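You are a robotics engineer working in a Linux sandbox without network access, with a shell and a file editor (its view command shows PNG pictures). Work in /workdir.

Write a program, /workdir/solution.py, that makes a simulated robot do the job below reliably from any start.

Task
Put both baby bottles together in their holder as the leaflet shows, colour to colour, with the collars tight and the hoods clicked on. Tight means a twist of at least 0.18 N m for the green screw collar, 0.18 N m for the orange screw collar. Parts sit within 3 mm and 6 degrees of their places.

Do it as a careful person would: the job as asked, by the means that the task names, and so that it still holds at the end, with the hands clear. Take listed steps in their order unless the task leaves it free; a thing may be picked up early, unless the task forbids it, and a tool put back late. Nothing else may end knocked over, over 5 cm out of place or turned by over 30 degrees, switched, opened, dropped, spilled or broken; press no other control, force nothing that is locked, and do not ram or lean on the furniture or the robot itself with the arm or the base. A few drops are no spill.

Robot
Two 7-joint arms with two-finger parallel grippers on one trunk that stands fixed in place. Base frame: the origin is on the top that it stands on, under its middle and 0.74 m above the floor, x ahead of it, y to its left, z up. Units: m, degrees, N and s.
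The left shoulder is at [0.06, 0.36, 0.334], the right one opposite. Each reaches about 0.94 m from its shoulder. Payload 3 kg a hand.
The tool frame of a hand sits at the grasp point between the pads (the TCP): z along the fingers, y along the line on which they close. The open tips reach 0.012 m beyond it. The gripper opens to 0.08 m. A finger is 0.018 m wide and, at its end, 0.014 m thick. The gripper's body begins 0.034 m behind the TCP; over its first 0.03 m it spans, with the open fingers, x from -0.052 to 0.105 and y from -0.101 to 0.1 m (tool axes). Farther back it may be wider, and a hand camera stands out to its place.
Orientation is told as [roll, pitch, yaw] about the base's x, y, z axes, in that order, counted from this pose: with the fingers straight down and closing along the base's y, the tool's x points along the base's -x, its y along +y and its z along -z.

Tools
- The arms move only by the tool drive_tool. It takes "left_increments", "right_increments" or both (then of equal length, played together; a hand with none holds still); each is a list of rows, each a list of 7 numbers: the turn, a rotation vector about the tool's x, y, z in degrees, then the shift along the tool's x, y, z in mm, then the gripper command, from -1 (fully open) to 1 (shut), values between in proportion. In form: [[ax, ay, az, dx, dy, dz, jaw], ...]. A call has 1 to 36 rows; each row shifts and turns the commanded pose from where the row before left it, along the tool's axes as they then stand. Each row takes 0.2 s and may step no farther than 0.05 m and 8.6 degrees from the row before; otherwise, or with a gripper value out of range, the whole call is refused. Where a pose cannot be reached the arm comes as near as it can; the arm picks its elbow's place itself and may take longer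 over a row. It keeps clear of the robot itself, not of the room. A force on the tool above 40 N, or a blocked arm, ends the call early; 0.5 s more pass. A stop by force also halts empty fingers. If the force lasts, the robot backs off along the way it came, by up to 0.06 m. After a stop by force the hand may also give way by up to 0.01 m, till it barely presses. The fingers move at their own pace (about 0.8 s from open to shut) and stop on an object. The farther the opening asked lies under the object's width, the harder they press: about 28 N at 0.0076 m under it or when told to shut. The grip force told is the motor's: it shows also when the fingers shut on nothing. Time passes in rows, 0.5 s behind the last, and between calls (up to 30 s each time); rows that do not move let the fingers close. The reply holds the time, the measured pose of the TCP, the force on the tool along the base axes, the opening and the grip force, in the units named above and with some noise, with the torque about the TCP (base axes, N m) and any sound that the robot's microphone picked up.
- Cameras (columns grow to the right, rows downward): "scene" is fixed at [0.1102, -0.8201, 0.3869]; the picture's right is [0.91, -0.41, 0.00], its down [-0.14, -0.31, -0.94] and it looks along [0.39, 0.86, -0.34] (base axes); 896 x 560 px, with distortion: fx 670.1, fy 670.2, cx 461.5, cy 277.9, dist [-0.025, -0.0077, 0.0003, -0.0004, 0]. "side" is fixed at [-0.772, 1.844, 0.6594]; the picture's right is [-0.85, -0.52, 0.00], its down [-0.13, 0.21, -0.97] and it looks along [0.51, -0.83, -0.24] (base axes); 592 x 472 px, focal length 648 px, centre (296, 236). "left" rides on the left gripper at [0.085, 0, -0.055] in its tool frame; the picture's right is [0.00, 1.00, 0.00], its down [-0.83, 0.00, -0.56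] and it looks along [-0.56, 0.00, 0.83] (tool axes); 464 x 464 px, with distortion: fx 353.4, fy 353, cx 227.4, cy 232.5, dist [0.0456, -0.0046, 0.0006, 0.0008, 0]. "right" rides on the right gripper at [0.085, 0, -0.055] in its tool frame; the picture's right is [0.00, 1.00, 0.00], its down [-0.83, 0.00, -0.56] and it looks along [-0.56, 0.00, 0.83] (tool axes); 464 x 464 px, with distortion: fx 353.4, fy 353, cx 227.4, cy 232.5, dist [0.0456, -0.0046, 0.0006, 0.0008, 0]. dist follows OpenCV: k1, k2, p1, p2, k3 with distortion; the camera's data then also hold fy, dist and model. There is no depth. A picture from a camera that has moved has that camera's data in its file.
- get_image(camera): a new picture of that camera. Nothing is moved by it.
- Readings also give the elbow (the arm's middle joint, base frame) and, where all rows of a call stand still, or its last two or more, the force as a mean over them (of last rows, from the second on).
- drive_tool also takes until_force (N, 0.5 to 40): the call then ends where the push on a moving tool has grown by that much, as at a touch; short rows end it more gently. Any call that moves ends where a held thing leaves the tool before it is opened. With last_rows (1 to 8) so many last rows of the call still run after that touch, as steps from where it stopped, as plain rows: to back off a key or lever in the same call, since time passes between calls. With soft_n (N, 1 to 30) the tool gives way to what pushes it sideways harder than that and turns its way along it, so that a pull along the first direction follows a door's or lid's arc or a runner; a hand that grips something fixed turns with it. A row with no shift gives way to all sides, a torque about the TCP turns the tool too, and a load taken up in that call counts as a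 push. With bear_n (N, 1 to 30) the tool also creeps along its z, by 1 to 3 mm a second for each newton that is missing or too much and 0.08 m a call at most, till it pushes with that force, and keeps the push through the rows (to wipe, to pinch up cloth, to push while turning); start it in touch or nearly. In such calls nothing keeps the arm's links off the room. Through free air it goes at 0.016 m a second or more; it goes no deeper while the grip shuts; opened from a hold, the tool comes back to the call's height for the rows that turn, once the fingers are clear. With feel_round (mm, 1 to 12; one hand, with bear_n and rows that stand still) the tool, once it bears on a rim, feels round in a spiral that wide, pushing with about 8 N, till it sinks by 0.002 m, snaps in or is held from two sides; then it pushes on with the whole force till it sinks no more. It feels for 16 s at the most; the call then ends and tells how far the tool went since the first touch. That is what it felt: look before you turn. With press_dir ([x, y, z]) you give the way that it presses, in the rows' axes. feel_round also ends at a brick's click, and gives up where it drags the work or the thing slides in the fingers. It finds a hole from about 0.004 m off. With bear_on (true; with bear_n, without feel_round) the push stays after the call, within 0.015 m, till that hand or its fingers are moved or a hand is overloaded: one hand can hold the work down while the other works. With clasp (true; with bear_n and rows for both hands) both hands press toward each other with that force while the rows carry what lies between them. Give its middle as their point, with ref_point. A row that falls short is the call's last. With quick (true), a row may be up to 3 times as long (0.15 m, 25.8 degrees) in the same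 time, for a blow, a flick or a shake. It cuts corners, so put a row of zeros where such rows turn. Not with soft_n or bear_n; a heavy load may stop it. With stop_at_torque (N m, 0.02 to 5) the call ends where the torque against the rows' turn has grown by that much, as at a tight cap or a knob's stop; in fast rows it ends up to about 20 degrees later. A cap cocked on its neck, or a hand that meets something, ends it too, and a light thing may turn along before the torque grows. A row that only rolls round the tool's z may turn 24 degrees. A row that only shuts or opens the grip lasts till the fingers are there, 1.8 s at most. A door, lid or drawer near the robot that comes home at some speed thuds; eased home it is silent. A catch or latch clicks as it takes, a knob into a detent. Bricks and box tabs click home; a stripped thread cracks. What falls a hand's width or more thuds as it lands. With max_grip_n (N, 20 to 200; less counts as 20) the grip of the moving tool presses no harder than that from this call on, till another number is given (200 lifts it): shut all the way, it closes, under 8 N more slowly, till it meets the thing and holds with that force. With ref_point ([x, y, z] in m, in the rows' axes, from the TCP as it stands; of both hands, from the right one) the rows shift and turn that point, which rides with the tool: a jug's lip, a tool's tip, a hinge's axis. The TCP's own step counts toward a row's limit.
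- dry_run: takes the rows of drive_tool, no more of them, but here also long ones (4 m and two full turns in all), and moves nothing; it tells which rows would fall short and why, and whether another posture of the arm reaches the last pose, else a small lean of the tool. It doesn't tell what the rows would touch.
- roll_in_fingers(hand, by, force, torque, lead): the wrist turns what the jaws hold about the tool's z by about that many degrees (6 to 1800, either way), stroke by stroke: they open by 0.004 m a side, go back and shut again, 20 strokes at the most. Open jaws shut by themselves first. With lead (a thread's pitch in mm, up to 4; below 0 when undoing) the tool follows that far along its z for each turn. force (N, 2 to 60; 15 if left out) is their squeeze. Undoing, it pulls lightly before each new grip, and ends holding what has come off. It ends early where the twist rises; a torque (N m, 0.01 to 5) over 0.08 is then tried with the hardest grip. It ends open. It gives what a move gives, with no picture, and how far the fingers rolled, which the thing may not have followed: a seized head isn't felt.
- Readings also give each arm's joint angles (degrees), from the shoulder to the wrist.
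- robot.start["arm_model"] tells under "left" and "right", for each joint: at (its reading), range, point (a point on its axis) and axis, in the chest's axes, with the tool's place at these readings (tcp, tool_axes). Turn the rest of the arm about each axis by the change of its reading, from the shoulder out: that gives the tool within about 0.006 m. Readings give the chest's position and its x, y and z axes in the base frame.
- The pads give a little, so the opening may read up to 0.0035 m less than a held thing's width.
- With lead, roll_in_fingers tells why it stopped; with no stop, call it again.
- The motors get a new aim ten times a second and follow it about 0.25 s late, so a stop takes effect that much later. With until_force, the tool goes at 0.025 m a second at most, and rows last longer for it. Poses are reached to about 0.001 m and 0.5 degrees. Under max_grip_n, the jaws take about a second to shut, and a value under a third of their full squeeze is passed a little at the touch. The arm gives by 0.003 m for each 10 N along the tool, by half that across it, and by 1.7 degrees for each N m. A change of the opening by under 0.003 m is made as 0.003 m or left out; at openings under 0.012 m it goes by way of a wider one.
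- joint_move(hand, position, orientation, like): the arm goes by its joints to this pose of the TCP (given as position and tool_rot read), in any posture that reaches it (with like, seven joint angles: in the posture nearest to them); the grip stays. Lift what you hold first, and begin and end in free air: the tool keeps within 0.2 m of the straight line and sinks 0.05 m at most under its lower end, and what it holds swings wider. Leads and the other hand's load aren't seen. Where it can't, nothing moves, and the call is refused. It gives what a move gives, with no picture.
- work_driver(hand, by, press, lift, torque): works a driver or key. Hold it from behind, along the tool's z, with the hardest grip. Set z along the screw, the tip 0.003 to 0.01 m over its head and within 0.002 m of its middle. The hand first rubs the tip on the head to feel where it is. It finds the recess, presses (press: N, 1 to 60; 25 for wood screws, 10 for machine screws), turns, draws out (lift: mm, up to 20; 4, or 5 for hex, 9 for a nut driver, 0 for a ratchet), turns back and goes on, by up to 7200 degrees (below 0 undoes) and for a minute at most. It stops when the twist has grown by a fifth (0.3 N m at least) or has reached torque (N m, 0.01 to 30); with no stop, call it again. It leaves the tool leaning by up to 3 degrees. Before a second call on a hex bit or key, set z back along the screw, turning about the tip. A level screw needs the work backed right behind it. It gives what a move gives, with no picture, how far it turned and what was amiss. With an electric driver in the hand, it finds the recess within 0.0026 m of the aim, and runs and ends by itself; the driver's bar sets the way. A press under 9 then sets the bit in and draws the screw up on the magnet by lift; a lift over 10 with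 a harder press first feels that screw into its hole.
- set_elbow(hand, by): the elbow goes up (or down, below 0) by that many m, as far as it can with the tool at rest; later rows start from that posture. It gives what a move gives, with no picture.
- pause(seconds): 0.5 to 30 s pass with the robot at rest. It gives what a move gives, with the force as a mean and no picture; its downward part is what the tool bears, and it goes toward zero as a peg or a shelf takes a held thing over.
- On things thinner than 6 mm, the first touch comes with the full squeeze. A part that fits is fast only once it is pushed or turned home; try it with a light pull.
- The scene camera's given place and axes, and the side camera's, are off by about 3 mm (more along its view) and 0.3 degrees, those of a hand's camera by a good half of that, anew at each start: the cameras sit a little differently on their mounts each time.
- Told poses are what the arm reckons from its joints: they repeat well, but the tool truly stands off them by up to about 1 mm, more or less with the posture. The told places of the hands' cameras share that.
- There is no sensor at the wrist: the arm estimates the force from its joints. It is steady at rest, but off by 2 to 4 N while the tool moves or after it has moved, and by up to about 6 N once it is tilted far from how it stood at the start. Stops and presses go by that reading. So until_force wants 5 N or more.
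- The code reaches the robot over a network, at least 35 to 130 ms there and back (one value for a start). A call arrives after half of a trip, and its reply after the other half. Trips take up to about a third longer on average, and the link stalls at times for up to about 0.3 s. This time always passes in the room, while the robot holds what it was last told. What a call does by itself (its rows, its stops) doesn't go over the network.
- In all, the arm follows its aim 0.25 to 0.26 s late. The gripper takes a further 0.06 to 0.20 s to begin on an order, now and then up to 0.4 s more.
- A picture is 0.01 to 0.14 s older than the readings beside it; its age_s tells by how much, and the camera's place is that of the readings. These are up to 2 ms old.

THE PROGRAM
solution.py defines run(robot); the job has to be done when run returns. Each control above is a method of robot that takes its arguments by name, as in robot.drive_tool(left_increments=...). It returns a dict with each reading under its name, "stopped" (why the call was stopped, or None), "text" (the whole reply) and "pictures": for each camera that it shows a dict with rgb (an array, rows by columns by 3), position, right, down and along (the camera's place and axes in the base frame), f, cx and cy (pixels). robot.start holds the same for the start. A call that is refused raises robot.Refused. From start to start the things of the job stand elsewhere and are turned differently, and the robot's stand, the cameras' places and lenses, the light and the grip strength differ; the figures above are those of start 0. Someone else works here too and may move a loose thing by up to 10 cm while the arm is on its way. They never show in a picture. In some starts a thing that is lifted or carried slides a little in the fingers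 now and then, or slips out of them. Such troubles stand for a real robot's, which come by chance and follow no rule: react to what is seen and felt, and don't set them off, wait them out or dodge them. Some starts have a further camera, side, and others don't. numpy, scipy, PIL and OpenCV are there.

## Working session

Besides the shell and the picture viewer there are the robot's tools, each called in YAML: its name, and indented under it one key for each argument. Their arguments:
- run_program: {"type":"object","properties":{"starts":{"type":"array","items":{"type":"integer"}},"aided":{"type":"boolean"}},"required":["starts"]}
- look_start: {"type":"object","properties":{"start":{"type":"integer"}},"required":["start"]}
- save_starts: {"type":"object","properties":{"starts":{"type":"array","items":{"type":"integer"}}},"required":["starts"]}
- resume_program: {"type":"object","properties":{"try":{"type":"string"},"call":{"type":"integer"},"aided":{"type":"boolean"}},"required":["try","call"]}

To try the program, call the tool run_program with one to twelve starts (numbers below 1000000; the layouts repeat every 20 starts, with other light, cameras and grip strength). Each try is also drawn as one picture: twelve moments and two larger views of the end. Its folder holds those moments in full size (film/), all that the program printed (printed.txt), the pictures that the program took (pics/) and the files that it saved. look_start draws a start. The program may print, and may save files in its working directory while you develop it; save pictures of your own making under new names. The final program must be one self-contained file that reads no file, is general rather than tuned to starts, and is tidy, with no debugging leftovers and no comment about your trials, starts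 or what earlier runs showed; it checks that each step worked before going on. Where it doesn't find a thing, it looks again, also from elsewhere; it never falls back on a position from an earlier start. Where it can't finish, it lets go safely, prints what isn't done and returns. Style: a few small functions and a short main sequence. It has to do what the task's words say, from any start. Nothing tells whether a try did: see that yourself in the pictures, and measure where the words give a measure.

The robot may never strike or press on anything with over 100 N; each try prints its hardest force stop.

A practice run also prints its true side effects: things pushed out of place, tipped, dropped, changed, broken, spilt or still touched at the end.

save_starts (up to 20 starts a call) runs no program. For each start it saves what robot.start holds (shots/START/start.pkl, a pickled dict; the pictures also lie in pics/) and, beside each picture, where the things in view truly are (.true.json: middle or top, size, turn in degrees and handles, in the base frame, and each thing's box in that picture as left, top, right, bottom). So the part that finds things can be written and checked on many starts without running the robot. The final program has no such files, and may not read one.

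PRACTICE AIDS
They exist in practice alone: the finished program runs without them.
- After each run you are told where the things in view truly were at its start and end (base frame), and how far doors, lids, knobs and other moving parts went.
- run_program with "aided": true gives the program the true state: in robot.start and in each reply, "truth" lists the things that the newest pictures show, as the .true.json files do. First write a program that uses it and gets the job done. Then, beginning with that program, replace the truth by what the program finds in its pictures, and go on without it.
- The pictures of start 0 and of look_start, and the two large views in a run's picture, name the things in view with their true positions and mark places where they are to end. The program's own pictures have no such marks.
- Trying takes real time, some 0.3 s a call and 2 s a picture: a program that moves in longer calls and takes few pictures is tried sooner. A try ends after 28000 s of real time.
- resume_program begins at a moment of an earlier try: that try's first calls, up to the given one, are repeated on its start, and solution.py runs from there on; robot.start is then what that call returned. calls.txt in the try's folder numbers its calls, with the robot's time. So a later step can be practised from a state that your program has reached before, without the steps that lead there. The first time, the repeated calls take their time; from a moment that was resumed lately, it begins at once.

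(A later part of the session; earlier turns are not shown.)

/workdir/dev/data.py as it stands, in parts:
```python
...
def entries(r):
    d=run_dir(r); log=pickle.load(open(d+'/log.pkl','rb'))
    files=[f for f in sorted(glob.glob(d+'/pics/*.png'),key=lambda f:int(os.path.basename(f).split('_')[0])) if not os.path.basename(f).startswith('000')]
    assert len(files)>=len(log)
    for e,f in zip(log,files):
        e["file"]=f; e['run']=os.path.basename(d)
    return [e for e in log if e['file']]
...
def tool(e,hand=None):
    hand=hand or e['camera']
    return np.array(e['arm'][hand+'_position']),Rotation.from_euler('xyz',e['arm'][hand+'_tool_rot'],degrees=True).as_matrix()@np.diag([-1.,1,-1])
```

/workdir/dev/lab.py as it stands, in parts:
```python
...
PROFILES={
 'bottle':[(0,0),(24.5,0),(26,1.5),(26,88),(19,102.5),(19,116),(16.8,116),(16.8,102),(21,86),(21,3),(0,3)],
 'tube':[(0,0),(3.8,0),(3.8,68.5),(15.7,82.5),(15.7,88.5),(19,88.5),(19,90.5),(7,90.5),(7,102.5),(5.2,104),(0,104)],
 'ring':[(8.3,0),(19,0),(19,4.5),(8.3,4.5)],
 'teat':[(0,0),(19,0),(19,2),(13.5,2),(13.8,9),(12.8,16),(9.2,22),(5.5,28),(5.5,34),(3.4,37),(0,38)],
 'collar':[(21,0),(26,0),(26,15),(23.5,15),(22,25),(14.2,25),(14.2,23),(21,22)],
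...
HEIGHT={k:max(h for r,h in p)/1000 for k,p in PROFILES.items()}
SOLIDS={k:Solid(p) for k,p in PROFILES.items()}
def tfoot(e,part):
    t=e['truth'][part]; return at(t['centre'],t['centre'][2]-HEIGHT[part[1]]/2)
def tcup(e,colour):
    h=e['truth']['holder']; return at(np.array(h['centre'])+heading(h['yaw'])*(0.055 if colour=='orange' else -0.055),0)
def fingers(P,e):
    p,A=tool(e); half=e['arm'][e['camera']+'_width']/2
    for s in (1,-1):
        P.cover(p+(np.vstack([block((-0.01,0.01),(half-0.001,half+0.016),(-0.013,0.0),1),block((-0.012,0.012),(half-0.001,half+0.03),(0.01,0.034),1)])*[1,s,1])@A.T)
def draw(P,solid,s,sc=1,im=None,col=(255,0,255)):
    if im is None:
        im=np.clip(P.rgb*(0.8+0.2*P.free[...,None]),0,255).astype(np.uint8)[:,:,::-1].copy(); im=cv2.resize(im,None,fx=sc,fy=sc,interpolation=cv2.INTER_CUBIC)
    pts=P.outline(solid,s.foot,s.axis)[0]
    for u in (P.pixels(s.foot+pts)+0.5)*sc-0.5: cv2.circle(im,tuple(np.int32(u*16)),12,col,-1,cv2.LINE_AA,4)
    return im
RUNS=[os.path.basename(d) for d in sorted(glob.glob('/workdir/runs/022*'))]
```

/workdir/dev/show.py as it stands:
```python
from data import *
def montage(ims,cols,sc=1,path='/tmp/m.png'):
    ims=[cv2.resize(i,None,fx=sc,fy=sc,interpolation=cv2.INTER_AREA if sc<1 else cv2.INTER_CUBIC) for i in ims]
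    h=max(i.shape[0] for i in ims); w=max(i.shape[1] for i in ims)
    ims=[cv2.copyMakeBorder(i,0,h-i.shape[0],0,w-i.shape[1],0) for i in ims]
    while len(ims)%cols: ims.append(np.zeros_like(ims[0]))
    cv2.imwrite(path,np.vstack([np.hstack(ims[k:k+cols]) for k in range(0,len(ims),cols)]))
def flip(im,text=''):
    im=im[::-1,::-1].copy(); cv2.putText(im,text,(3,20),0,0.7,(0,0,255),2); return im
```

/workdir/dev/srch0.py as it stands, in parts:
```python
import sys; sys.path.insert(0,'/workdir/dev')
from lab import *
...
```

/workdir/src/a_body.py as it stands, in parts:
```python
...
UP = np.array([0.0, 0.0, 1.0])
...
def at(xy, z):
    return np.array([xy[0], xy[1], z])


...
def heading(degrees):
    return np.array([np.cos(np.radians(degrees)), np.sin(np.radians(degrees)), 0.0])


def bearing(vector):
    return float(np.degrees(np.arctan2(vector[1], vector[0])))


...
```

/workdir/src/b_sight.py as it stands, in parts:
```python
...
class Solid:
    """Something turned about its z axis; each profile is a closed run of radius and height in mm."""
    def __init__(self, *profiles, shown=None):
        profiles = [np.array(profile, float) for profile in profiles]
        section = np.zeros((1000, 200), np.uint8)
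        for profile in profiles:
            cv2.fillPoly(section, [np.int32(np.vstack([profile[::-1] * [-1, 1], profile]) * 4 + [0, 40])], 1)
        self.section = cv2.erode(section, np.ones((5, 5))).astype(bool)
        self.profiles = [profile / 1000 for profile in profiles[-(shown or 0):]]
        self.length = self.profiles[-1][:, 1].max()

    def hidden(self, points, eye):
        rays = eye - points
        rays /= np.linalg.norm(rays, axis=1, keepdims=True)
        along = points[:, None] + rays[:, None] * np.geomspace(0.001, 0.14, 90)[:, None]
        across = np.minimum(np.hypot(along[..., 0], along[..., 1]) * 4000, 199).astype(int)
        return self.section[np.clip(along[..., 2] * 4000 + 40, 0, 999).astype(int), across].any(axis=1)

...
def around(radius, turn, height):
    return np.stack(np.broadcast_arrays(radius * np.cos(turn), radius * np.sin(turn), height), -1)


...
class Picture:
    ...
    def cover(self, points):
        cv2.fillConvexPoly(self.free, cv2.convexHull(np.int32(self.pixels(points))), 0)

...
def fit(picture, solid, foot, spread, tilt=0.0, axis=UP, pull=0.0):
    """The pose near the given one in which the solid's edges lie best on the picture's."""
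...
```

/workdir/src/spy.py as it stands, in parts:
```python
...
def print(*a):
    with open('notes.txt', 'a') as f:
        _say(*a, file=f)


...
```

```bash
cd /workdir; cat >> dev/lab.py <<'E'
SEATS = {'bottle': 0.009, 'tube': 0.037, 'ring': 0.1275, 'teat': 0.132, 'collar': 0.112, 'hood': 0.1275}
GRASP={'bottle':0.086,'tube':0.1045,'ring':0.0095,'teat':0.018,'collar':0.021,'hood':0.024}
ORDER=list(SEATS)
def stack(n,shown=None,tight=True):
    pr=[PROFILES['cup']]+[np.array(PROFILES[k])+[0,1000*SEATS[k]+(7 if k=='collar' and not tight else 0)] for k in ORDER[:n]]
    return Solid(*pr,shown=shown)
M=pickle.load(open('/workdir/dev/mounts.pkl','rb')); W=pickle.load(open('/workdir/dev/whites.pkl','rb'))
def load(e):
    P=Picture(pic(e),M[e['run'],e['camera']],W[e['run'],e['camera']]); fingers(P,e); return P
E
cat > dev/held0.py <<'E'
import sys; sys.path.insert(0,'/workdir/dev')
from lab import *
D={}; ims=[]
for r in RUNS:
    for e in entries(r):
        if not e['label'] or e['label'][0] not in('peek',): continue
        part=e['label'][1]; k=part[1]; P=load(e); p,A=tool(e); f=tfoot(e,part)
        g=p-UP*(GRASP[k]+0.001)
        s=fit(P,SOLIDS[k],g,(0.001,0.001,0.003),tilt=2,pull=0.006)
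        y=bearing(A[:,1])-90; H=np.array([heading(y),heading(y+90),UP])
        tilt=np.degrees(np.arccos(s.axis[2])); c=s.foot+s.axis*HEIGHT[k]/2
        err=H@(c-e['truth'][part]['centre'])*1000
        n=ORDER.index(k); tgt=tcup(e,part[0]) if n==0 else at(e['truth'][part[0],ORDER[n-1] if n!=1 else 'bottle']['centre'],0)
        if n==2: tgt=at(e['truth'][part[0],'ring' if False else 'bottle']['centre'],0)
        P.cover(s.foot+np.vstack([around(r_/1000+0.002,np.arange(16)*np.pi/8,h/1000) for r_,h in PROFILES[k]]))
        t=fit(P,stack(n,None),tgt,(0.002,0.002,0)); t2=fit(P,stack(n,1),t.foot,(0.0007,0.0007,0))
        e2=H@(t2.foot-tgt)*1000
        D.setdefault(k,[]).append((*err,tilt-e['truth'][part]['tilt'],s.score,*e2[:2],*(err-e2)[:2],t.score,t2.score))
        if np.abs(err).max()>2 or abs(tilt-e['truth'][part]['tilt'])>3 or np.abs(e2).max()>2.2 or t2.score<0.25:
            print(r,part,err.round(1),'tilt',round(tilt,1),e['truth'][part]['tilt'],round(s.score,2),e2.round(1),round(t.score,2),round(t2.score,2))
            P=load(e); ims.append(flip(draw(P,stack(n),t2,1,draw(P,SOLIDS[k],s,1),(255,0,0)),r[4:]+k))
np.set_printoptions(linewidth=200,suppress=True)
print('ex ey ez tilt score | tx ty | relx rely | sc sc')
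for k,v in D.items():
    v=np.array(v); print(k,'\n mean',v.mean(0).round(2),'\n std ',v.std(0).round(2),'\n min ',v.min(0).round(2))
montage(ims[:16],4)
E
python3 dev/held0.py
```

```text
022_start0 ('green', 'bottle') [ 1.1  0.3 -2.4] tilt 1.0 1 0.53 [-0.4 -0.5  0. ] 0.68 0.68
022_start0 ('green', 'teat') [ 0.9  0.6 -4.1] tilt 1.7 0 0.24 [-0.5 -0.5  0. ] 0.59 0.8
022_start10 ('green', 'bottle') [ 2.8 -0.6 -1.1] tilt 2.7 1 0.52 [-0.4  0.6  0. ] 0.71 0.71
022_start10 ('green', 'tube') [-0.4 -0.7 -0.3] tilt 0.6 0 0.59 [2.4 0.1 0. ] 0.41 0.41
022_start10 ('green', 'teat') [ 0.6  0.7 -3.2] tilt 3.0 1 0.26 [-0.1  0.1  0. ] 0.69 0.79
022_start10 ('orange', 'teat') [-1.8  0.2 -2.8] tilt 2.1 0 0.24 [0.7 0.  0. ] 0.5 0.59
022_start11 ('orange', 'bottle') [ 0.2 -0.2  3.1] tilt 0.2 0 0.57 [1.1 0.5 0. ] 0.68 0.68
022_start11 ('orange', 'tube') [-0.7 -0.1 -0.2] tilt 0.3 0 0.61 [-2.9  0.3  0. ] 0.38 0.35
022_start11 ('green', 'teat') [ 1.1 -3.1 -1.6] tilt 2.1 0 0.24 [-0.   0.3  0. ] 0.68 0.74
022_start11 ('orange', 'teat') [-1.9  0.7 -4.1] tilt 2.0 0 0.21 [-0.3  0.3  0. ] 0.49 0.52
022_start12 ('green', 'bottle') [2.  0.4 0.9] tilt 1.6 0 0.5 [ 0.4 -0.1  0. ] 0.61 0.61
022_start12 ('orange', 'bottle') [ 0.4 -0.3  3.4] tilt 0.4 0 0.69 [4. 1. 0.] 0.45 0.41
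022_start2 ('orange', 'teat') [-0.6 -3.6 -1.8] tilt 1.1 0 0.28 [-0.6 -0.4  0. ] 0.72 0.76
022_start4 ('orange', 'bottle') [0.  0.8 2.3] tilt 0.2 0 0.66 [0.1 1.8 0. ] 0.77 0.76
022_start4 ('green', 'tube') [ 0.4  0.7 -0.1] tilt 0.3 0 0.46 [-2.4  0.3  0. ] 0.36 0.29
022_start4 ('green', 'teat') [ 0.9  1.  -5.6] tilt 4.3 0 0.27 [0.8 0.1 0. ] 0.63 0.76
022_start6 ('green', 'bottle') [ 1.5  0.2 -2.7] tilt 1.0 1 0.57 [-0.3  0.   0. ] 0.63 0.63
022_start6 ('orange', 'bottle') [ 1.2 -0.9  2.1] tilt 0.8 1 0.67 [-0.8  0.4  0. ] 0.61 0.61
022_start6 ('green', 'teat') [-1.9 -0.5 -3.4] tilt 1.7 0 0.19 [0.2 0.  0. ] 0.69 0.77
022_start6 ('orange', 'teat') [ 0.6 -2.3 -1.5] tilt 1.0 0 0.21 [ 0.6 -0.4  0. ] 0.44 0.63
022_start7 ('green', 'bottle') [ 1.1 -0.1 -3.2] tilt 1.8 0 0.55 [-2.1 -0.5  0. ] 0.57 0.57
022_start7 ('orange', 'bottle') [ 2.6  0.4 -0.1] tilt 1.4 0 0.55 [ 0.9 -0.3  0. ] 0.67 0.66
022_start7 ('green', 'teat') [ 0.5 -2.  -2.2] tilt 3.0 0 0.3 [-0.1 -0.3  0. ] 0.56 0.74
022_start7 ('orange', 'teat') [ 1.3 -1.5 -2.2] tilt 2.2 0 0.22 [0.2 0.6 0. ] 0.64 0.79
022_start8 ('green', 'teat') [ 1.  -3.7 -4.3] tilt 2.0 0 0.28 [-0.  -0.1  0. ] 0.58 0.74
022_start8 ('green', 'collar') [ 0.1 -0.3 -0.2] tilt 0.3 0 0.65 [6. 1. 0.] 0.05 0.04
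022_start9 ('orange', 'bottle') [-0.1  0.7  2.3] tilt 0.7 0 0.53 [ 0.  -0.5  0. ] 0.51 0.51
022_start9 ('green', 'tube') [ 1.   0.8 -0.4] tilt 0.7 0 0.66 [2.7 0.7 0. ] 0.37 0.38
022_start9 ('orange', 'tube') [ 0.9  1.  -0.4] tilt 0.8 1 0.49 [-2.9  0.5  0. ] 0.41 0.36
022_start9 ('green', 'teat') [-0.9  0.5 -2.7] tilt 0.5 0 0.14 [-0.1  0.3  0. ] 0.42 0.55
022_start9 ('green', 'collar') [ 0.1  0.3 -0.2] tilt 0.4 0 0.63 [0. 0. 0.] 0.0 0.0
ex ey ez tilt score | tx ty | relx rely | sc sc
bottle 
 mean [ 0.93  0.06  0.23  0.51  0.46 -0.09  0.08  1.02 -0.02  0.63  0.62] 
 std  [0.95 0.56 1.86 0.73 0.24 1.31 0.85 1.74 0.89 0.07 0.08] 
 min  [-0.52 -1.25 -3.24 -1.    0.   -2.07 -1.03 -3.58 -1.74  0.45  0.41]
tube 
 mean [ 0.4  -0.04 -0.58  0.21  0.52 -0.21  0.08  0.61 -0.12  0.4   0.4 ] 
 std  [0.61 0.58 0.37 0.39 0.07 1.63 0.58 1.67 0.61 0.04 0.04] 
 min  [-0.94 -0.99 -1.46 -0.49  0.41 -2.94 -0.77 -2.72 -1.3   0.36  0.29]
ring 
 mean [-0.27 -0.04  0.15  0.36  0.6   0.16 -0.08 -0.43  0.04  0.48  0.66] 
 std  [0.54 0.48 0.48 0.36 0.07 0.77 0.69 0.67 0.54 0.04 0.03] 
 min  [-1.21 -0.99 -0.71 -0.51  0.45 -1.63 -1.85 -1.79 -0.97  0.39  0.58]
teat 
 mean [ 0.27 -0.89 -2.22  1.71  0.22  0.16  0.1   0.11 -0.99  0.58  0.7 ] 
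 std  [1.08 1.55 1.5  0.9  0.07 0.5  0.37 1.1  1.5  0.09 0.09] 
 min  [-1.9  -3.68 -5.55  0.    0.   -0.81 -0.55 -2.55 -3.55  0.42  0.52]
collar 
 mean [ 0.08  0.11 -0.28  0.15  0.64  0.38 -0.01 -0.3   0.12  0.47  0.42] 
 std  [0.46 0.46 0.57 0.32 0.03 1.33 0.44 1.34 0.49 0.16 0.14] 
 min  [-1.42 -0.65 -1.68 -0.7   0.59 -0.86 -0.76 -5.88 -1.26  0.    0.  ]
hood 
 mean [-0.21 -0.1  -0.36  0.14  0.57  0.21 -0.13 -0.41  0.02  0.52  0.53] 
 std  [0.42 0.45 0.5  0.33 0.05 0.48 0.58 0.47 0.52 0.05 0.06] 
 min  [-1.06 -0.72 -1.74 -0.62  0.48 -0.62 -1.68 -1.39 -0.94  0.38  0.38]
```

View /tmp/m.png

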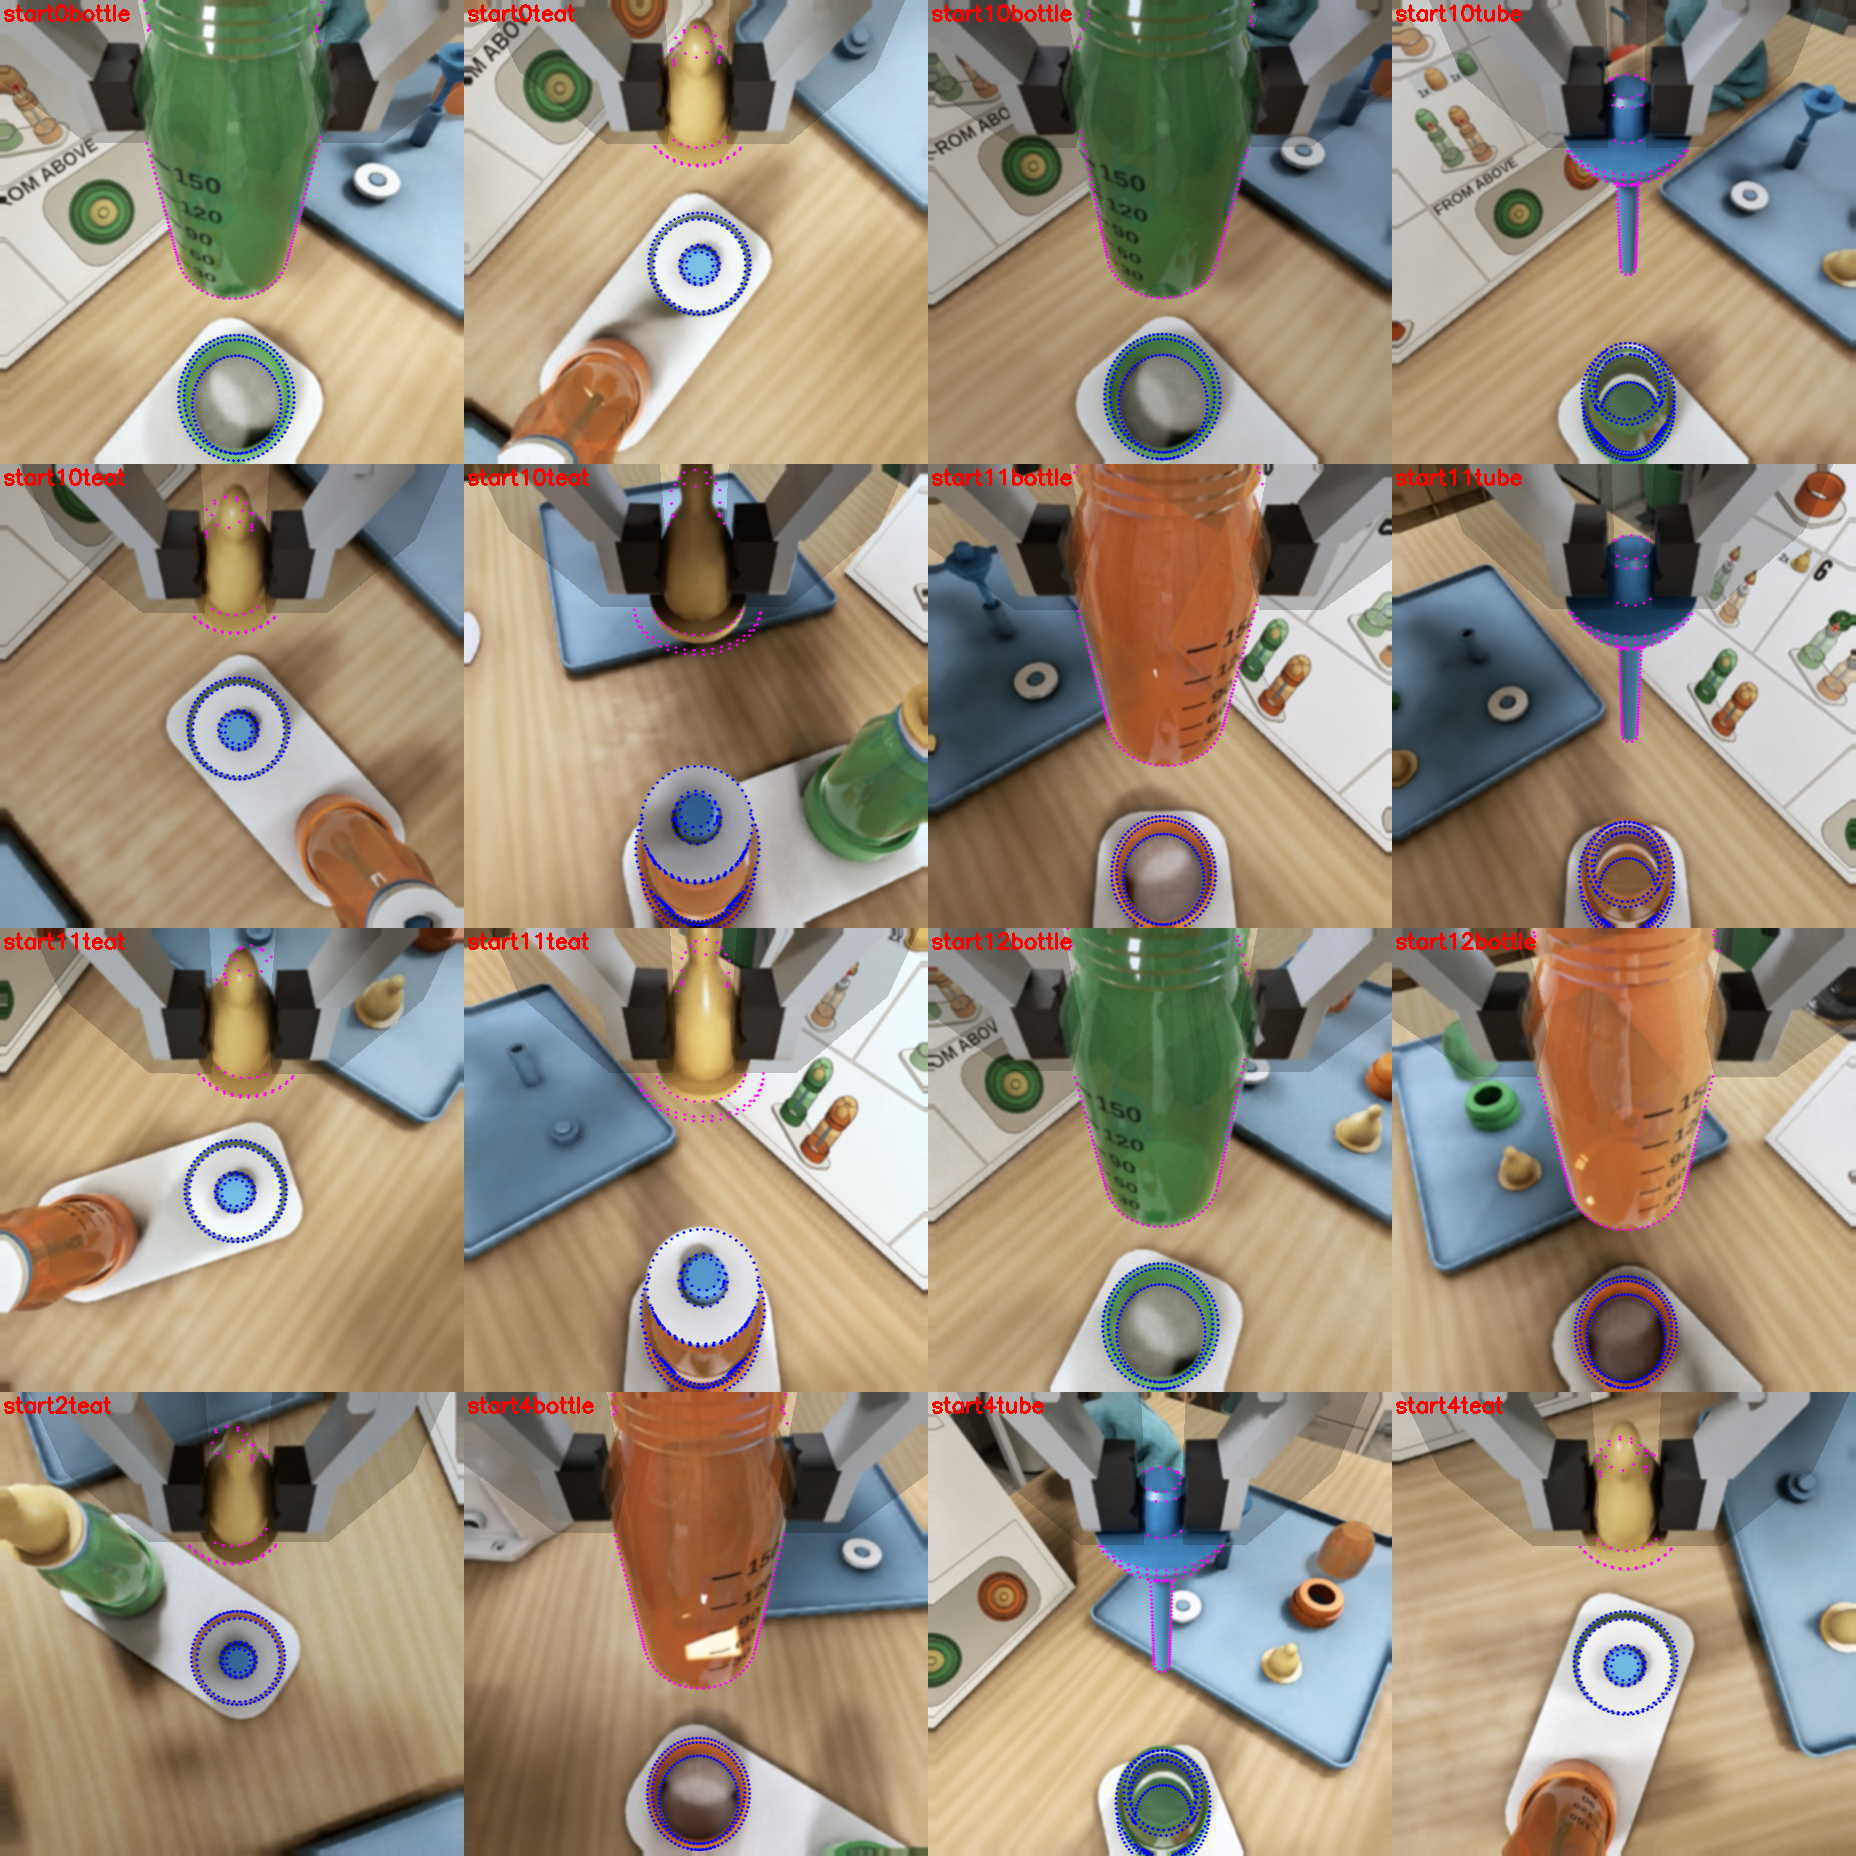

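```bash
cd /workdir; cat > dev/aft0.py <<'E'
import sys; sys.path.insert(0,'/workdir/dev')
from lab import *
D={}; ims=[]
for r in RUNS:
    for e in entries(r):
        if not e['label'] or e['label'][0] not in('after','screwed','screw','clicked'): continue
        tag=e['label'][0]; part=e['label'][1]; k=part[1]; P=load(e); p,A=tool(e); n=ORDER.index(k)+1
        y=bearing(A[:,1])-90; H=np.array([heading(y),heading(y+90),UP])
        tight=not(k=='collar' and tag!='screwed')
        b=at(e['truth'][part[0],'bottle']['centre'],0); tp=e['truth'][part]
        t=fit(P,stack(n,None,tight),b+[0.001,-0.001,0],(0.002,0.002,0))
        top=stack(n,1,tight); z0=top.profiles[0][:,1].min()
        S=Solid(*[np.array(q)*1000-[0,z0*1000] for q in stack(n,None,tight).profiles[-2:]],shown=1) if n>1 else SOLIDS[k]
        s=fit(P,S,t.foot+UP*z0,(0.0012,0.0012,0.003),tilt=2.5,pull=0.004)
        tilt=np.degrees(np.arccos(s.axis[2])); c=s.foot+s.axis*HEIGHT[k]/2
        err=H@(c-tp['centre'])*1000; e1=H@(t.foot-b)*1000
        D.setdefault((tag,k),[]).append((*e1[:2],t.score,*err,tilt-tp['tilt'],s.score,(s.foot[2]-z0)*1000))
        if np.abs(err).max()>2 or abs(tilt-tp['tilt'])>4 or np.abs(e1).max()>2.2 or s.score<0.3:
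            print(r,tag,part,e1.round(1),round(t.score,2),err.round(1),'tilt',round(tilt,1),tp['tilt'],round(s.score,2))
            ims.append(flip(draw(P,S,s,2)[300:928,150:778],r[4:]+k))
np.set_printoptions(linewidth=200,suppress=True)
print('stack ex ey score | ex ey ez tilt score dz')
for k,v in D.items():
    v=np.array(v); print(k,'\n med ',np.median(v,0).round(2),'\n mad ',(1.48*np.median(np.abs(v-np.median(v,0)),0)).round(2),'\n 10% ',np.percentile(v,10,0).round(2))
montage(ims[:15],5,0.6)
E
sed -i 's/np.int32(np.vstack(\[profile\[::-1\] \* \[-1, 1\], profile\]) \* 4 + \[0, 40\])/np.int32(np.vstack([profile[::-1] * [-1, 1], profile]) * 4 + [0, 400])/; s/np.zeros((1000, 200), np.uint8)/np.zeros((1200, 200), np.uint8)/; s/\* 4000 + 40, 0, 999)/* 4000 + 400, 0, 1199)/' src/b_sight.py; python3 dev/aft0.py
```

```text
022_start0 after ('green', 'teat') [-0.5  0.2  0. ] 0.48 [-2.3 -0.7  3.4] tilt 1.5 0 0.43
022_start10 after ('green', 'teat') [-0.4 -0.1  0. ] 0.51 [-1.1 -0.2  2.2] tilt 0.6 0 0.55
022_start10 after ('orange', 'hood') [-0.4  0.2  0. ] 0.55 [-0.3  0.  -3.3] tilt 0.6 0 0.54
022_start11 after ('green', 'bottle') [-2.9  0.2  0. ] 0.43 [-0.4 -0.1 -1. ] tilt 0.2 0 0.53
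022_start11 after ('green', 'teat') [-1.2  0.1  0. ] 0.52 [-2.7 -0.3  4. ] tilt 1.7 0 0.42
022_start11 after ('orange', 'teat') [0.2 0.5 0. ] 0.48 [-0.4  0.1  2.8] tilt 1.1 0 0.46
022_start12 after ('green', 'teat') [ 0.1 -0.9  0. ] 0.48 [-1.5  0.8  5. ] tilt 1.7 0 0.46
022_start12 after ('orange', 'teat') [1.  0.3 0. ] 0.53 [-0.7 -0.   2.4] tilt 0.3 0 0.52
022_start7 after ('green', 'bottle') [-2.5 -0.3  0. ] 0.46 [-0.8 -0.2 -0.8] tilt 0.3 0 0.53
022_start7 after ('green', 'teat') [0.3 0.4 0. ] 0.45 [-1.1 -0.7  3.8] tilt 0.8 0 0.44
022_start8 after ('green', 'teat') [-1.5 -1.4  0. ] 0.46 [-22.1 -76.7 132.1] tilt 3.1 98 0.41
022_start9 after ('green', 'teat') [-1.1  0.6  0. ] 0.44 [ 61.2 186.9 138.4] tilt 3.5 110 0.33
022_start9 after ('orange', 'teat') [-0.3  0.3  0. ] 0.46 [-1.3  0.4  2.5] tilt 0.5 0 0.48
stack ex ey score | ex ey ez tilt score dz
('after', 'bottle') 
 med  [-0.46  0.03  0.49  0.12 -0.09 -0.58  0.26  0.51 -0.58] 
 mad  [0.67 0.52 0.06 0.29 0.39 0.35 0.1  0.03 0.35] 
 10%  [-2.07 -0.72  0.44 -0.65 -0.58 -0.98  0.1   0.45 -0.98]
('after', 'tube') 
 med  [-0.19  0.03  0.49 -0.75  0.04  0.88  0.63  0.6   0.88] 
 mad  [0.74 0.63 0.04 0.74 0.83 0.44 0.33 0.02 0.44] 
 10%  [-1.02 -0.58  0.44 -1.69 -0.59  0.32  0.24  0.56  0.33]
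('after', 'ring') 
 med  [ 0.01  0.07  0.52 -1.09  0.07  0.86  0.41  0.76  1.11] 
 mad  [0.63 0.5  0.06 0.58 0.41 0.35 0.16 0.03 0.35] 
 10%  [-0.86 -0.49  0.44 -1.6  -0.37  0.5   0.23  0.72  0.75]
('after', 'teat') 
 med  [-0.29  0.32  0.48 -0.92 -0.19  1.98  0.59  0.49  1.78] 
 mad  [0.69 0.37 0.03 0.85 0.78 1.25 0.59 0.06 1.05] 
 10%  [-1.21 -0.89  0.44 -2.37 -0.87  0.33 -9.24  0.42  0.33]
('after', 'collar') 
 med  [0.19 0.16 0.51 0.13 0.14 0.14 0.51 0.6  0.64] 
 mad  [0.27 0.79 0.03 0.34 0.78 0.53 0.34 0.04 0.53] 
 10%  [-0.3  -0.71  0.45 -0.41 -0.6  -0.21  0.15  0.57  0.29]
('screw', 'collar') 
 med  [ 0.26 -0.12  0.46  0.16 -0.25 -0.09  0.37  0.56  0.41] 
 mad  [0.75 0.66 0.06 0.52 0.71 0.37 0.15 0.06 0.35] 
 10%  [-0.68 -0.82  0.4  -0.76 -0.8  -0.48  0.22  0.51  0.14]
('screwed', 'collar') 
 med  [ 0.03  0.2   0.52  0.19  0.25 -0.59  0.3   0.58 -0.11] 
 mad  [0.37 0.43 0.03 0.16 0.43 0.38 0.16 0.05 0.38] 
 10%  [-0.37 -0.48  0.48 -0.33 -0.54 -0.92  0.14  0.54 -0.64]
('after', 'hood') 
 med  [-0.07 -0.06  0.5  -0.13 -0.04 -0.09  0.25  0.58  1.24] 
 mad  [0.56 0.39 0.03 0.37 0.42 0.44 0.1  0.07 0.56] 
 10%  [-0.54 -0.72  0.46 -0.65 -0.51 -0.67  0.11  0.52  0.11]
('clicked', 'hood') 
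 med  [-0.47  0.06  0.51 -0.25  0.01 -0.24  0.48  0.55 -0.  ] 
 mad  [0.71 0.79 0.03 0.71 0.76 0.47 0.26 0.03 0.42] 
 10%  [-1.01 -0.81  0.44 -0.84 -0.69 -0.82  0.24  0.52 -0.62]
```

View /tmp/m.png

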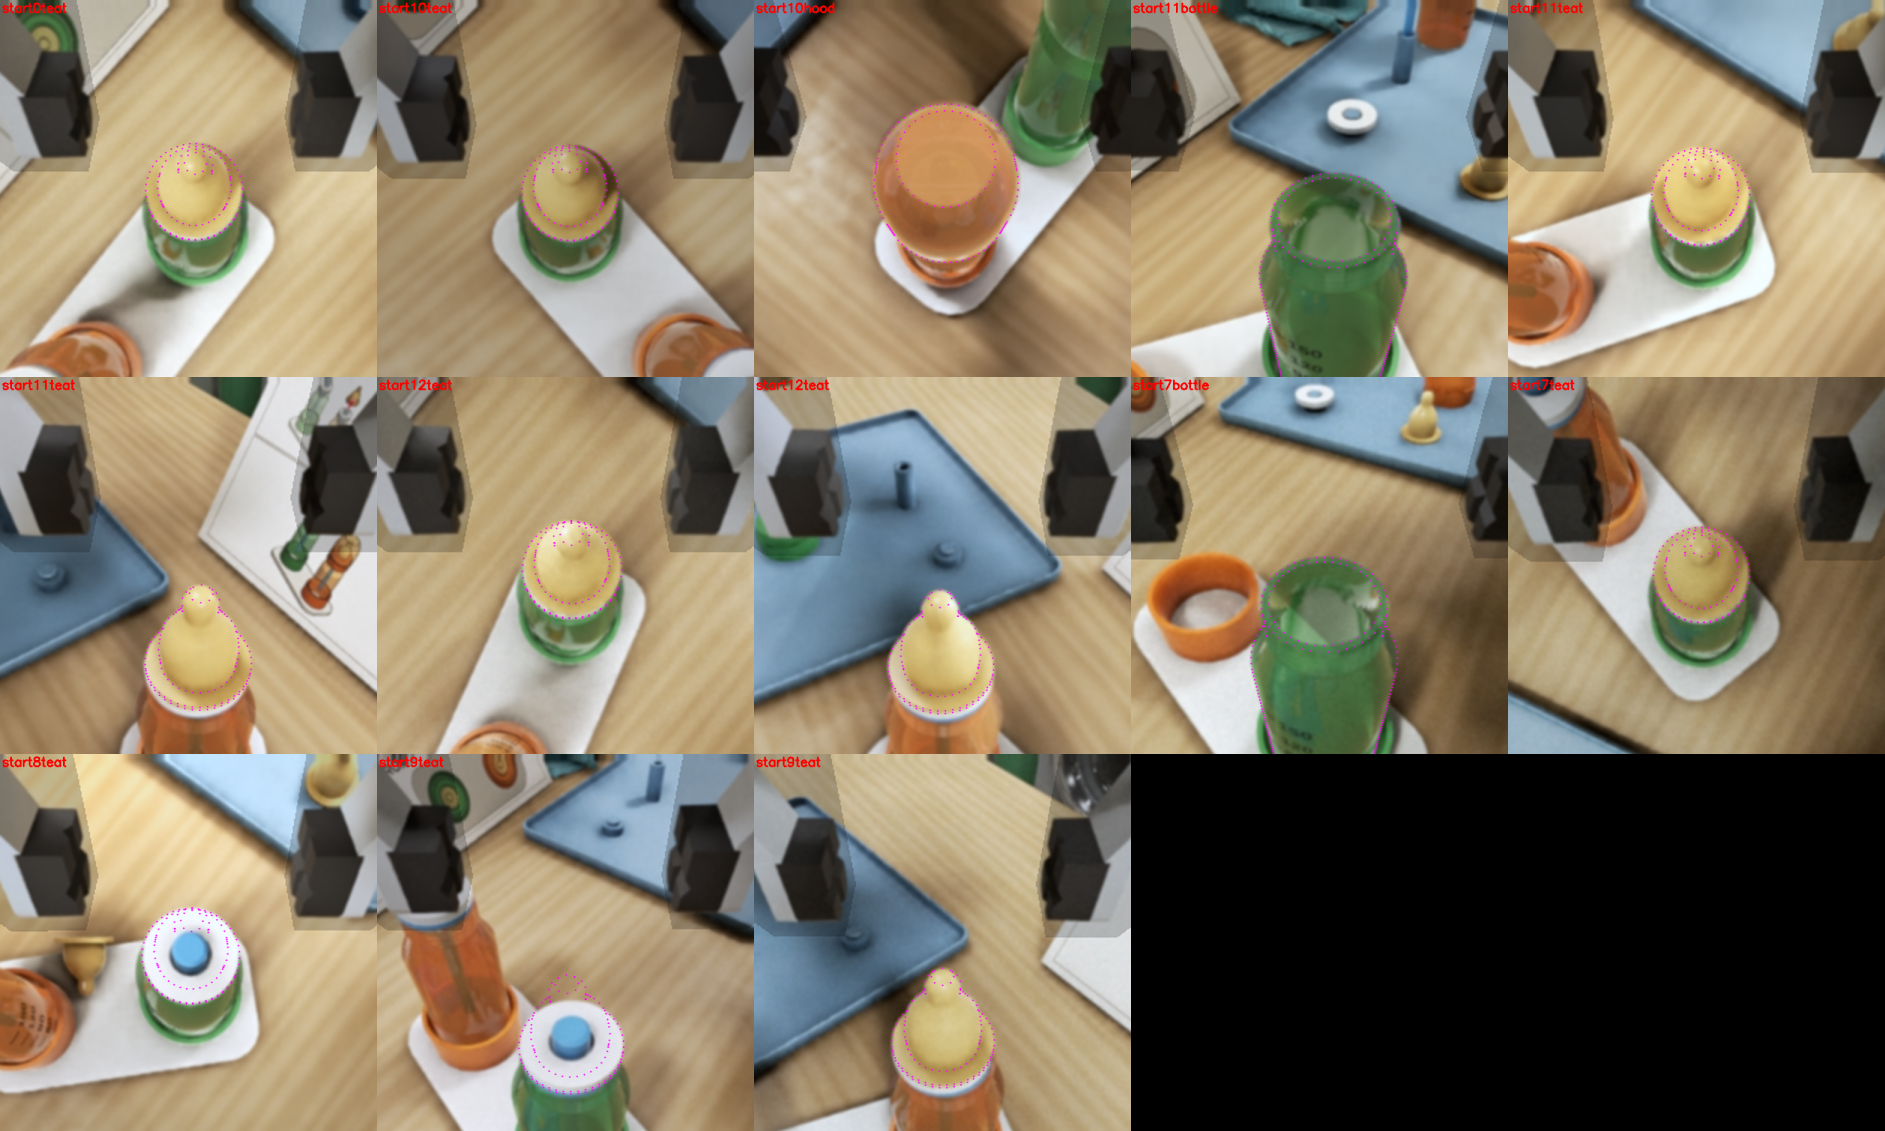

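```bash
cd /workdir/runs; for r in 022_start2 022_start0; do grep -E "stroke|hold|turner" $r/notes.txt | awk '{$1="";print}' | cut -c1-170 | grep -vE "stroke [1-9] w"; echo; done | head -60; for r in 022_*; do grep -B1 -E "^[0-9]+ t[0-9]+ stroke" $r/notes.txt | awk '/stroke/{ if($4==0 && l!="") print p" | "l; p=l; l=$4" w"$6" "; for(i=1;i<=NF;i++) if($i=="T") l=l" T "$(i+1)" H "$(i+3)" "$(i+4)} END{print p" | "l}'; done; cat 022_start2/calls.txt | sed -n 1,3p; ls 022_start2
```

```text
 t355 hold left -120 True 0.0512 [ 4.5 9.8 28. 166. 89.7 60.5 -174.4]
 t365 turner True [0.1962 0.0835 0.1414]
 t367 stroke 0 w 0.051 off [-0.8 0.5 0.4] [0.1 0.2 0.1] T 0.03 H 0.13 0.01 F [0.2 0.7 0.3] [ 2.7 -0.6 -0.3] None (0.132, 20.0, 0)
 t414 stroke 10 w 0.0503 off [-0.9 0.1 -0.4] [-0.1 -0.4 -0.5] T -0.03 H 0.16 0.18 F [-0.7 0.3 -0.1] [2.4 1.5 2.4] None (0.127, 139.0, 1)
 t419 stroke 11 w 0.0503 off [-1.1 0.1 -0.8] [-0.2 -0.1 -1.2] T -0.06 H 0.25 0.19 F [ 0.4 0.5 -0.4] [-0.5 -0.7 -0.6] None (0.127, 77.0, 1)
 t424 stroke 12 w 0.0466 off [-0.7 0.2 0. ] [0.2 0.3 0.4] T -0.06 H 0.14 -0.02 F [-0.4 0.6 -0.8] [ 3.3 -0.7 2.4] None (0.126, 17.0, 0)
 t428 stroke 13 w 0.0462 off [-0.8 0.3 -0.6] [-0.4 -0.4 -0.5] T 0.05 H -0.01 0.14 F [-0.5 0. 0.2] [ 3.1 -0.2 2.2] None (0.125, 319.0, 0)
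 t433 stroke 14 w 0.0459 off [-0.6 0.3 -0.7] [ 0.3 0.2 -0.6] T 0.05 H 0.08 -0.17 F [ 0.2 -0.7 -1. ] [ 2. 0.3 -0.3] None (0.125, 257.0, 0)
 t438 stroke 15 w 0.0464 off [-0.2 0.3 -0.4] [ 0.4 0.5 -0.6] T 0.49 H 0.00 -0.40 F [-0.1 -0.5 -0.2] [ 0.8 -1.3 0.3] None (0.125, 241.0, 1)
 t473 hold right 105 True 0.0512 [ 130.5 -82.8 -105.9 160.1 54.1 -14.1 -154.9]
 t482 turner True [ 0.2628 -0.008 0.141 ]
 t484 stroke 0 w 0.0507 off [-0.2 0. 0. ] [ 0.1 0.3 -0.5] T -0.04 H -0.04 -0.07 F [0. 1.2 1.4] [-1.1 -1.5 1.6] None (0.132, 231.0, 0)
 t530 stroke 10 w 0.0503 off [-0.2 -0.3 0.4] [-0.1 -0.1 -0.7] T -0.12 H -0.02 -0.03 F [-0.6 0. -0.1] [-1.2 -1. 0.2] None (0.127, 2.0, 0)
 t536 stroke 11 w 0.0464 off [-0.4 -0.5 0.7] [ 0. -0.3 0.3] T 0.01 H -0.05 -0.14 F [-1.5 0.6 -2. ] [-2. -0.4 0.7] None (0.126, 302.0, 0)
 t542 stroke 12 w 0.0459 off [-0.1 0.2 -0.2] [ 0.2 -0.2 -0.1] T 0.09 H -0.10 -0.05 F [-0.7 0.2 1. ] [-1.3 -0.1 1.9] None (0.126, 249.0, 0)
 t547 stroke 13 w 0.0507 off [-0.1 -0.3 -1.6] [ 0. -0.1 -1.9] T -0.05 H 0.01 0.00 F [-0.9 1.1 -0.6] [-2. 0.8 -0.9] None (0.126, 189.0, 0)
 t551 stroke 14 w 0.0464 off [ 0.2 -0.3 -0.7] [-0.1 -0.3 -1.2] T -0.03 H 0.02 0.04 F [ 0.2 -0.4 -1.7] [-2.5 -0.2 1.2] None (0.125, 129.0, 0)
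 t557 stroke 15 w 0.0462 off [-0.7 -0.5 0.1] [-0.1 0. -0.3] T 0.14 H 0.01 -0.21 F [ 0.8 -0.5 -1.6] [ 0.3 1.1 -0.2] None (0.125, 85.0, 0)
 t562 stroke 16 w 0.0467 off [-0.6 -0.1 -0.8] [-0.2 0.3 -1.2] T 0.23 H 0.02 -0.23 F [-0.9 -0.9 0.3] [0.8 0.4 0. ] None (0.125, 85.0, 0)
 t567 stroke 17 w 0.0461 off [-0.1 -0.3 -0.1] [-0.1 -0.2 -0.3] T 0.29 H -0.08 -0.26 F [0.3 0.1 0.1] [ 1.8 -2.9 1.4] None (0.125, 77.0, 0)
 t572 stroke 18 w 0.0461 off [-0.1 -0.4 -0.9] [ 0.1 -0.3 -1.3] T 0.20 H -0.02 -0.42 F [ 1.3 -0.4 -0.3] [ 0.8 -1. 2.2] None (0.125, 77.0, 0)

 t361 hold right 105 True 0.051 [-46.4 78.9 59.4 149.5 -32.7 0.6 -79.1]
 t371 turner True [0.3495 0.02 0.1414]
 t372 stroke 0 w 0.0502 off [0.5 0. 0.4] [ 0. -0.3 0. ] T -0.04 H 0.26 0.21 F [ 0.1 0.9 -0.8] [-1. 0.2 0. ] None (0.132, 11.0, 0)
 t417 stroke 10 w 0.0506 off [-0.4 -0.2 -0.6] [ 0.1 0. -1.1] T -0.08 H 0.26 0.08 F [-0.2 -0.4 -0.3] [-0.8 0.9 -1. ] None (0.127, 129.0, 0)
 t422 stroke 11 w 0.0459 off [-0.5 -0.3 -0.2] [ 0.1 -0.8 0.4] T -0.03 H 0.13 0.14 F [-0.5 0.2 1.9] [-0.6 2. 4.4] None (0.126, 78.0, 0)
 t427 stroke 12 w 0.0501 off [-0.2 0.2 -1.1] [-0.3 0.5 -1.4] T 0.03 H 0.33 0.35 F [0.6 0.8 1.7] [-0.3 0.4 2. ] None (0.126, 10.0, 0)
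 t432 stroke 13 w 0.0464 off [-0.4 0.2 -0.4] [ 0.1 0.4 -0.9] T 0.07 H 0.39 0.27 F [0.2 0.4 3.1] [-1.4 2.5 1.7] None (0.125, 310.0, 0)
 t436 stroke 14 w 0.0464 off [-0.1 -0.1 -0.4] [ 0. -0.1 -0.9] T 0.00 H 0.15 0.08 F [0.6 0.8 0.8] [-1. 1.6 0.9] None (0.125, 250.0, 0)
 t440 stroke 15 w 0.0458 off [-0.2 0.1 -0.4] [ 1.9 1.6 -0.6] T 0.44 H 0.02 -0.40 F [-1.2 -0.6 1.2] [2.7 6.6 2.3] None (0.125, 219.0, 2)
 t477 hold left -120 True 0.0505 [ 139.5 -28.5 -129.3 149.3 50.8 52.4 -154.9]
 t486 turner True [0.3435 0.1313 0.1409]
 t488 stroke 0 w 0.0503 off [-0.5 -0.7 -0.1] [ 1. -0.6 -0.8] T 0.15 H 0.02 -0.17 F [ 0.8 -0.6 -0.3] [ 7.6 -4.9 1.3] None (0.132, 286.0, 0)
 t545 stroke 10 w 0.0501 off [-4.2 2.2 -0.2] [ 0.2 0.1 -0.6] T 0.24 H 0.02 -0.18 F [ 1.8 -2.8 -1.1] [10.4 -4.4 1.8] None (0.131, 105.0, 1)
 t551 stroke 11 w 0.0501 off [-4. 1.7 -0.3] [ 0.1 0.2 -0.7] T 0.17 H -0.11 -0.02 F [ 2.9 0.5 -0.4] [12.2 -3.1 1.9] None (0.131, 105.0, 1)
 t557 stroke 12 w 0.0501 off [-4.1 1.9 -0.6] [ 0.2 -0.2 -1.2] T 0.04 H 0.14 0.08 F [ 3.9 -3.8 -0.5] [11.7 -3.1 0.4] None (0.131, 105.0, 1)
 t562 stroke 13 w 0.0501 off [-4.4 2.5 -0.4] [ 0.5 0. -0.8] T 0.04 H -0.14 -0.12 F [ 2.9 -3.3 -0.6] [12.3 -5.5 0. ] None (0.131, 106.0, 1)
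 t569 stroke 14 w 0.0501 off [-4.7 2.7 -0.5] [-0.1 -0.8 -0.5] T 0.09 H -0.17 -0.11 F [ 2. -3.7 0.9] [14. -5.8 -0.8] None (0.131, 106.0, 1)
 t574 stroke 15 w 0.0501 off [-4.7 3.1 -0.5] [ 0.5 0.4 -0.7] T 0.13 H -0.01 -0.24 F [ 3.1 -2.4 -0.1] [14. -5.4 1.1] None (0.131, 106.0, 1)
 t580 stroke 16 w 0.0501 off [-5. 1.9 -0.1] [-0.1 -0.3 -0.5] T -0.02 H -0.20 -0.08 F [ 3.8 -1.5 0.1] [13. -5.6 2.1] None (0.131, 106.0, 1)
 t586 stroke 17 w 0.0502 off [-4.9 2. -0.2] [-0.5 0.2 -0.5] T 0.07 H -0.03 -0.10 F [ 3.8 -1.8 -0.6] [14.2 -5.2 0.2] None (0.131, 106.0, 1)
 t592 stroke 18 w 0.0501 off [-4.4 2.2 0.1] [ 0.5 -0.3 -0.2] T 0.20 H -0.08 0.07 F [ 0.1 -2.7 2.2] [10.2 -5.5 1.3] None (0.131, 105.0, 1)
 t598 stroke 19 w 0.0501 off [-4.8 2. -0.7] [-0.1 0.5 -0.9] T 0.09 H 0.10 -0.09 F [ 3.1 -2.8 0.3] [13.2 -5.5 0.2] None (0.131, 106.0, 1)
 t604 stroke 20 w 0.0502 off [-5.1 1.7 -1.5] [-0.4 -0.6 -1.5] T 0.01 H -0.03 -0.24 F [ 3.4 -3.4 0.6] [13.1 -4.5 0.8] None (0.131, 105.0, 1)
 t610 stroke 21 w 0.0501 off [-4.8 2. -0.7] [ 0.2 0.4 -0.7] T 0.10 H -0.11 -0.19 F [ 1.7 -2.9 -0.2] [10.2 -3.1 0.6] None (0.131, 105.0, 1)
 t616 stroke 22 w 0.0502 off [-4.9 1.6 0. ] [-0.4 0.1 -0.4] T 0.05 H 0.30 -0.12 F [ 2.9 -2.2 -0.6] [11.6 -6.2 2.1] None (0.131, 105.0, 1)
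 t621 stroke 23 w 0.0501 off [-4.6 2.3 -0.5] [ 0.4 0. -0.8] T 0.16 H 0.09 -0.16 F [ 0.5 -0.2 1.1] [13.1 -4.1 0.7] None (0.131, 106.0, 1)

14 w0.0464  T 0.00 H 0.15 0.08 | 15 w0.0458  T 0.44 H 0.02 -0.40
22 w0.0502  T 0.05 H 0.30 -0.12 | 23 w0.0501  T 0.16 H 0.09 -0.16
13 w0.0463  T 0.12 H -0.36 -0.29 | 14 w0.0458  T 0.27 H -0.29 -0.60
13 w0.0464  T 0.15 H -0.09 0.05 | 14 w0.0458  T 0.30 H 0.02 -0.37
14 w0.0458  T 0.16 H -0.04 -0.14 | 15 w0.0467  T 0.38 H 0.11 -0.37
14 w0.0461  T 0.03 H 0.41 0.37 | 15 w0.0464  T 0.58 H 0.48 0.04
13 w0.0502  T 0.13 H -0.25 -0.36 | 14 w0.0464  T 0.67 H -0.31 -0.69
13 w0.0458  T 0.12 H 0.07 0.05 | 14 w0.0464  T 0.44 H 0.07 -0.35
14 w0.0459  T 0.05 H 0.08 -0.17 | 15 w0.0464  T 0.49 H 0.00 -0.40
17 w0.0461  T 0.29 H -0.08 -0.26 | 18 w0.0461  T 0.20 H -0.02 -0.42
13 w0.0463  T -0.19 H 0.04 0.04 | 14 w0.0463  T 0.17 H 0.07 -0.29
13 w0.0463  T 0.01 H -0.29 -0.33 | 14 w0.0458  T 0.51 H -0.34 -0.95
17 w0.0462  T 0.32 H -0.38 -0.40 | 18 w0.0465  T 0.35 H -0.09 -0.45
14 w0.0465  T -0.04 H 0.19 0.14 | 15 w0.0465  T 0.32 H 0.27 -0.15
14 w0.0463  T 0.18 H 0.56 0.50 | 15 w0.0462  T 0.31 H 0.59 0.24
14 w0.0459  T 0.21 H -0.03 -0.13 | 15 w0.0462  T 0.43 H 0.04 -0.62
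20 w0.0463  T 0.40 H -0.35 -0.39 | 21 w0.0463  T 0.32 H -0.04 -0.60
16 w0.0459  T 0.50 H 0.11 -0.18 | 17 w0.0461  T 0.61 H 0.21 -0.25
19 w0.0463  T 0.42 H -0.43 -0.68 | 20 w0.0461  T 0.35 H -0.21 -0.71
15 w0.0461  T -0.15 H -0.11 -0.26 | 16 w0.0458  T 0.27 H -0.15 -0.52
1 1.0 s drive_tool
2 3.2 s drive_tool
3 3.3 s get_image
calls.txt
film
film.png
log.pkl
notes.txt
pics
printed.txt
solution.py
wall.pkl
```

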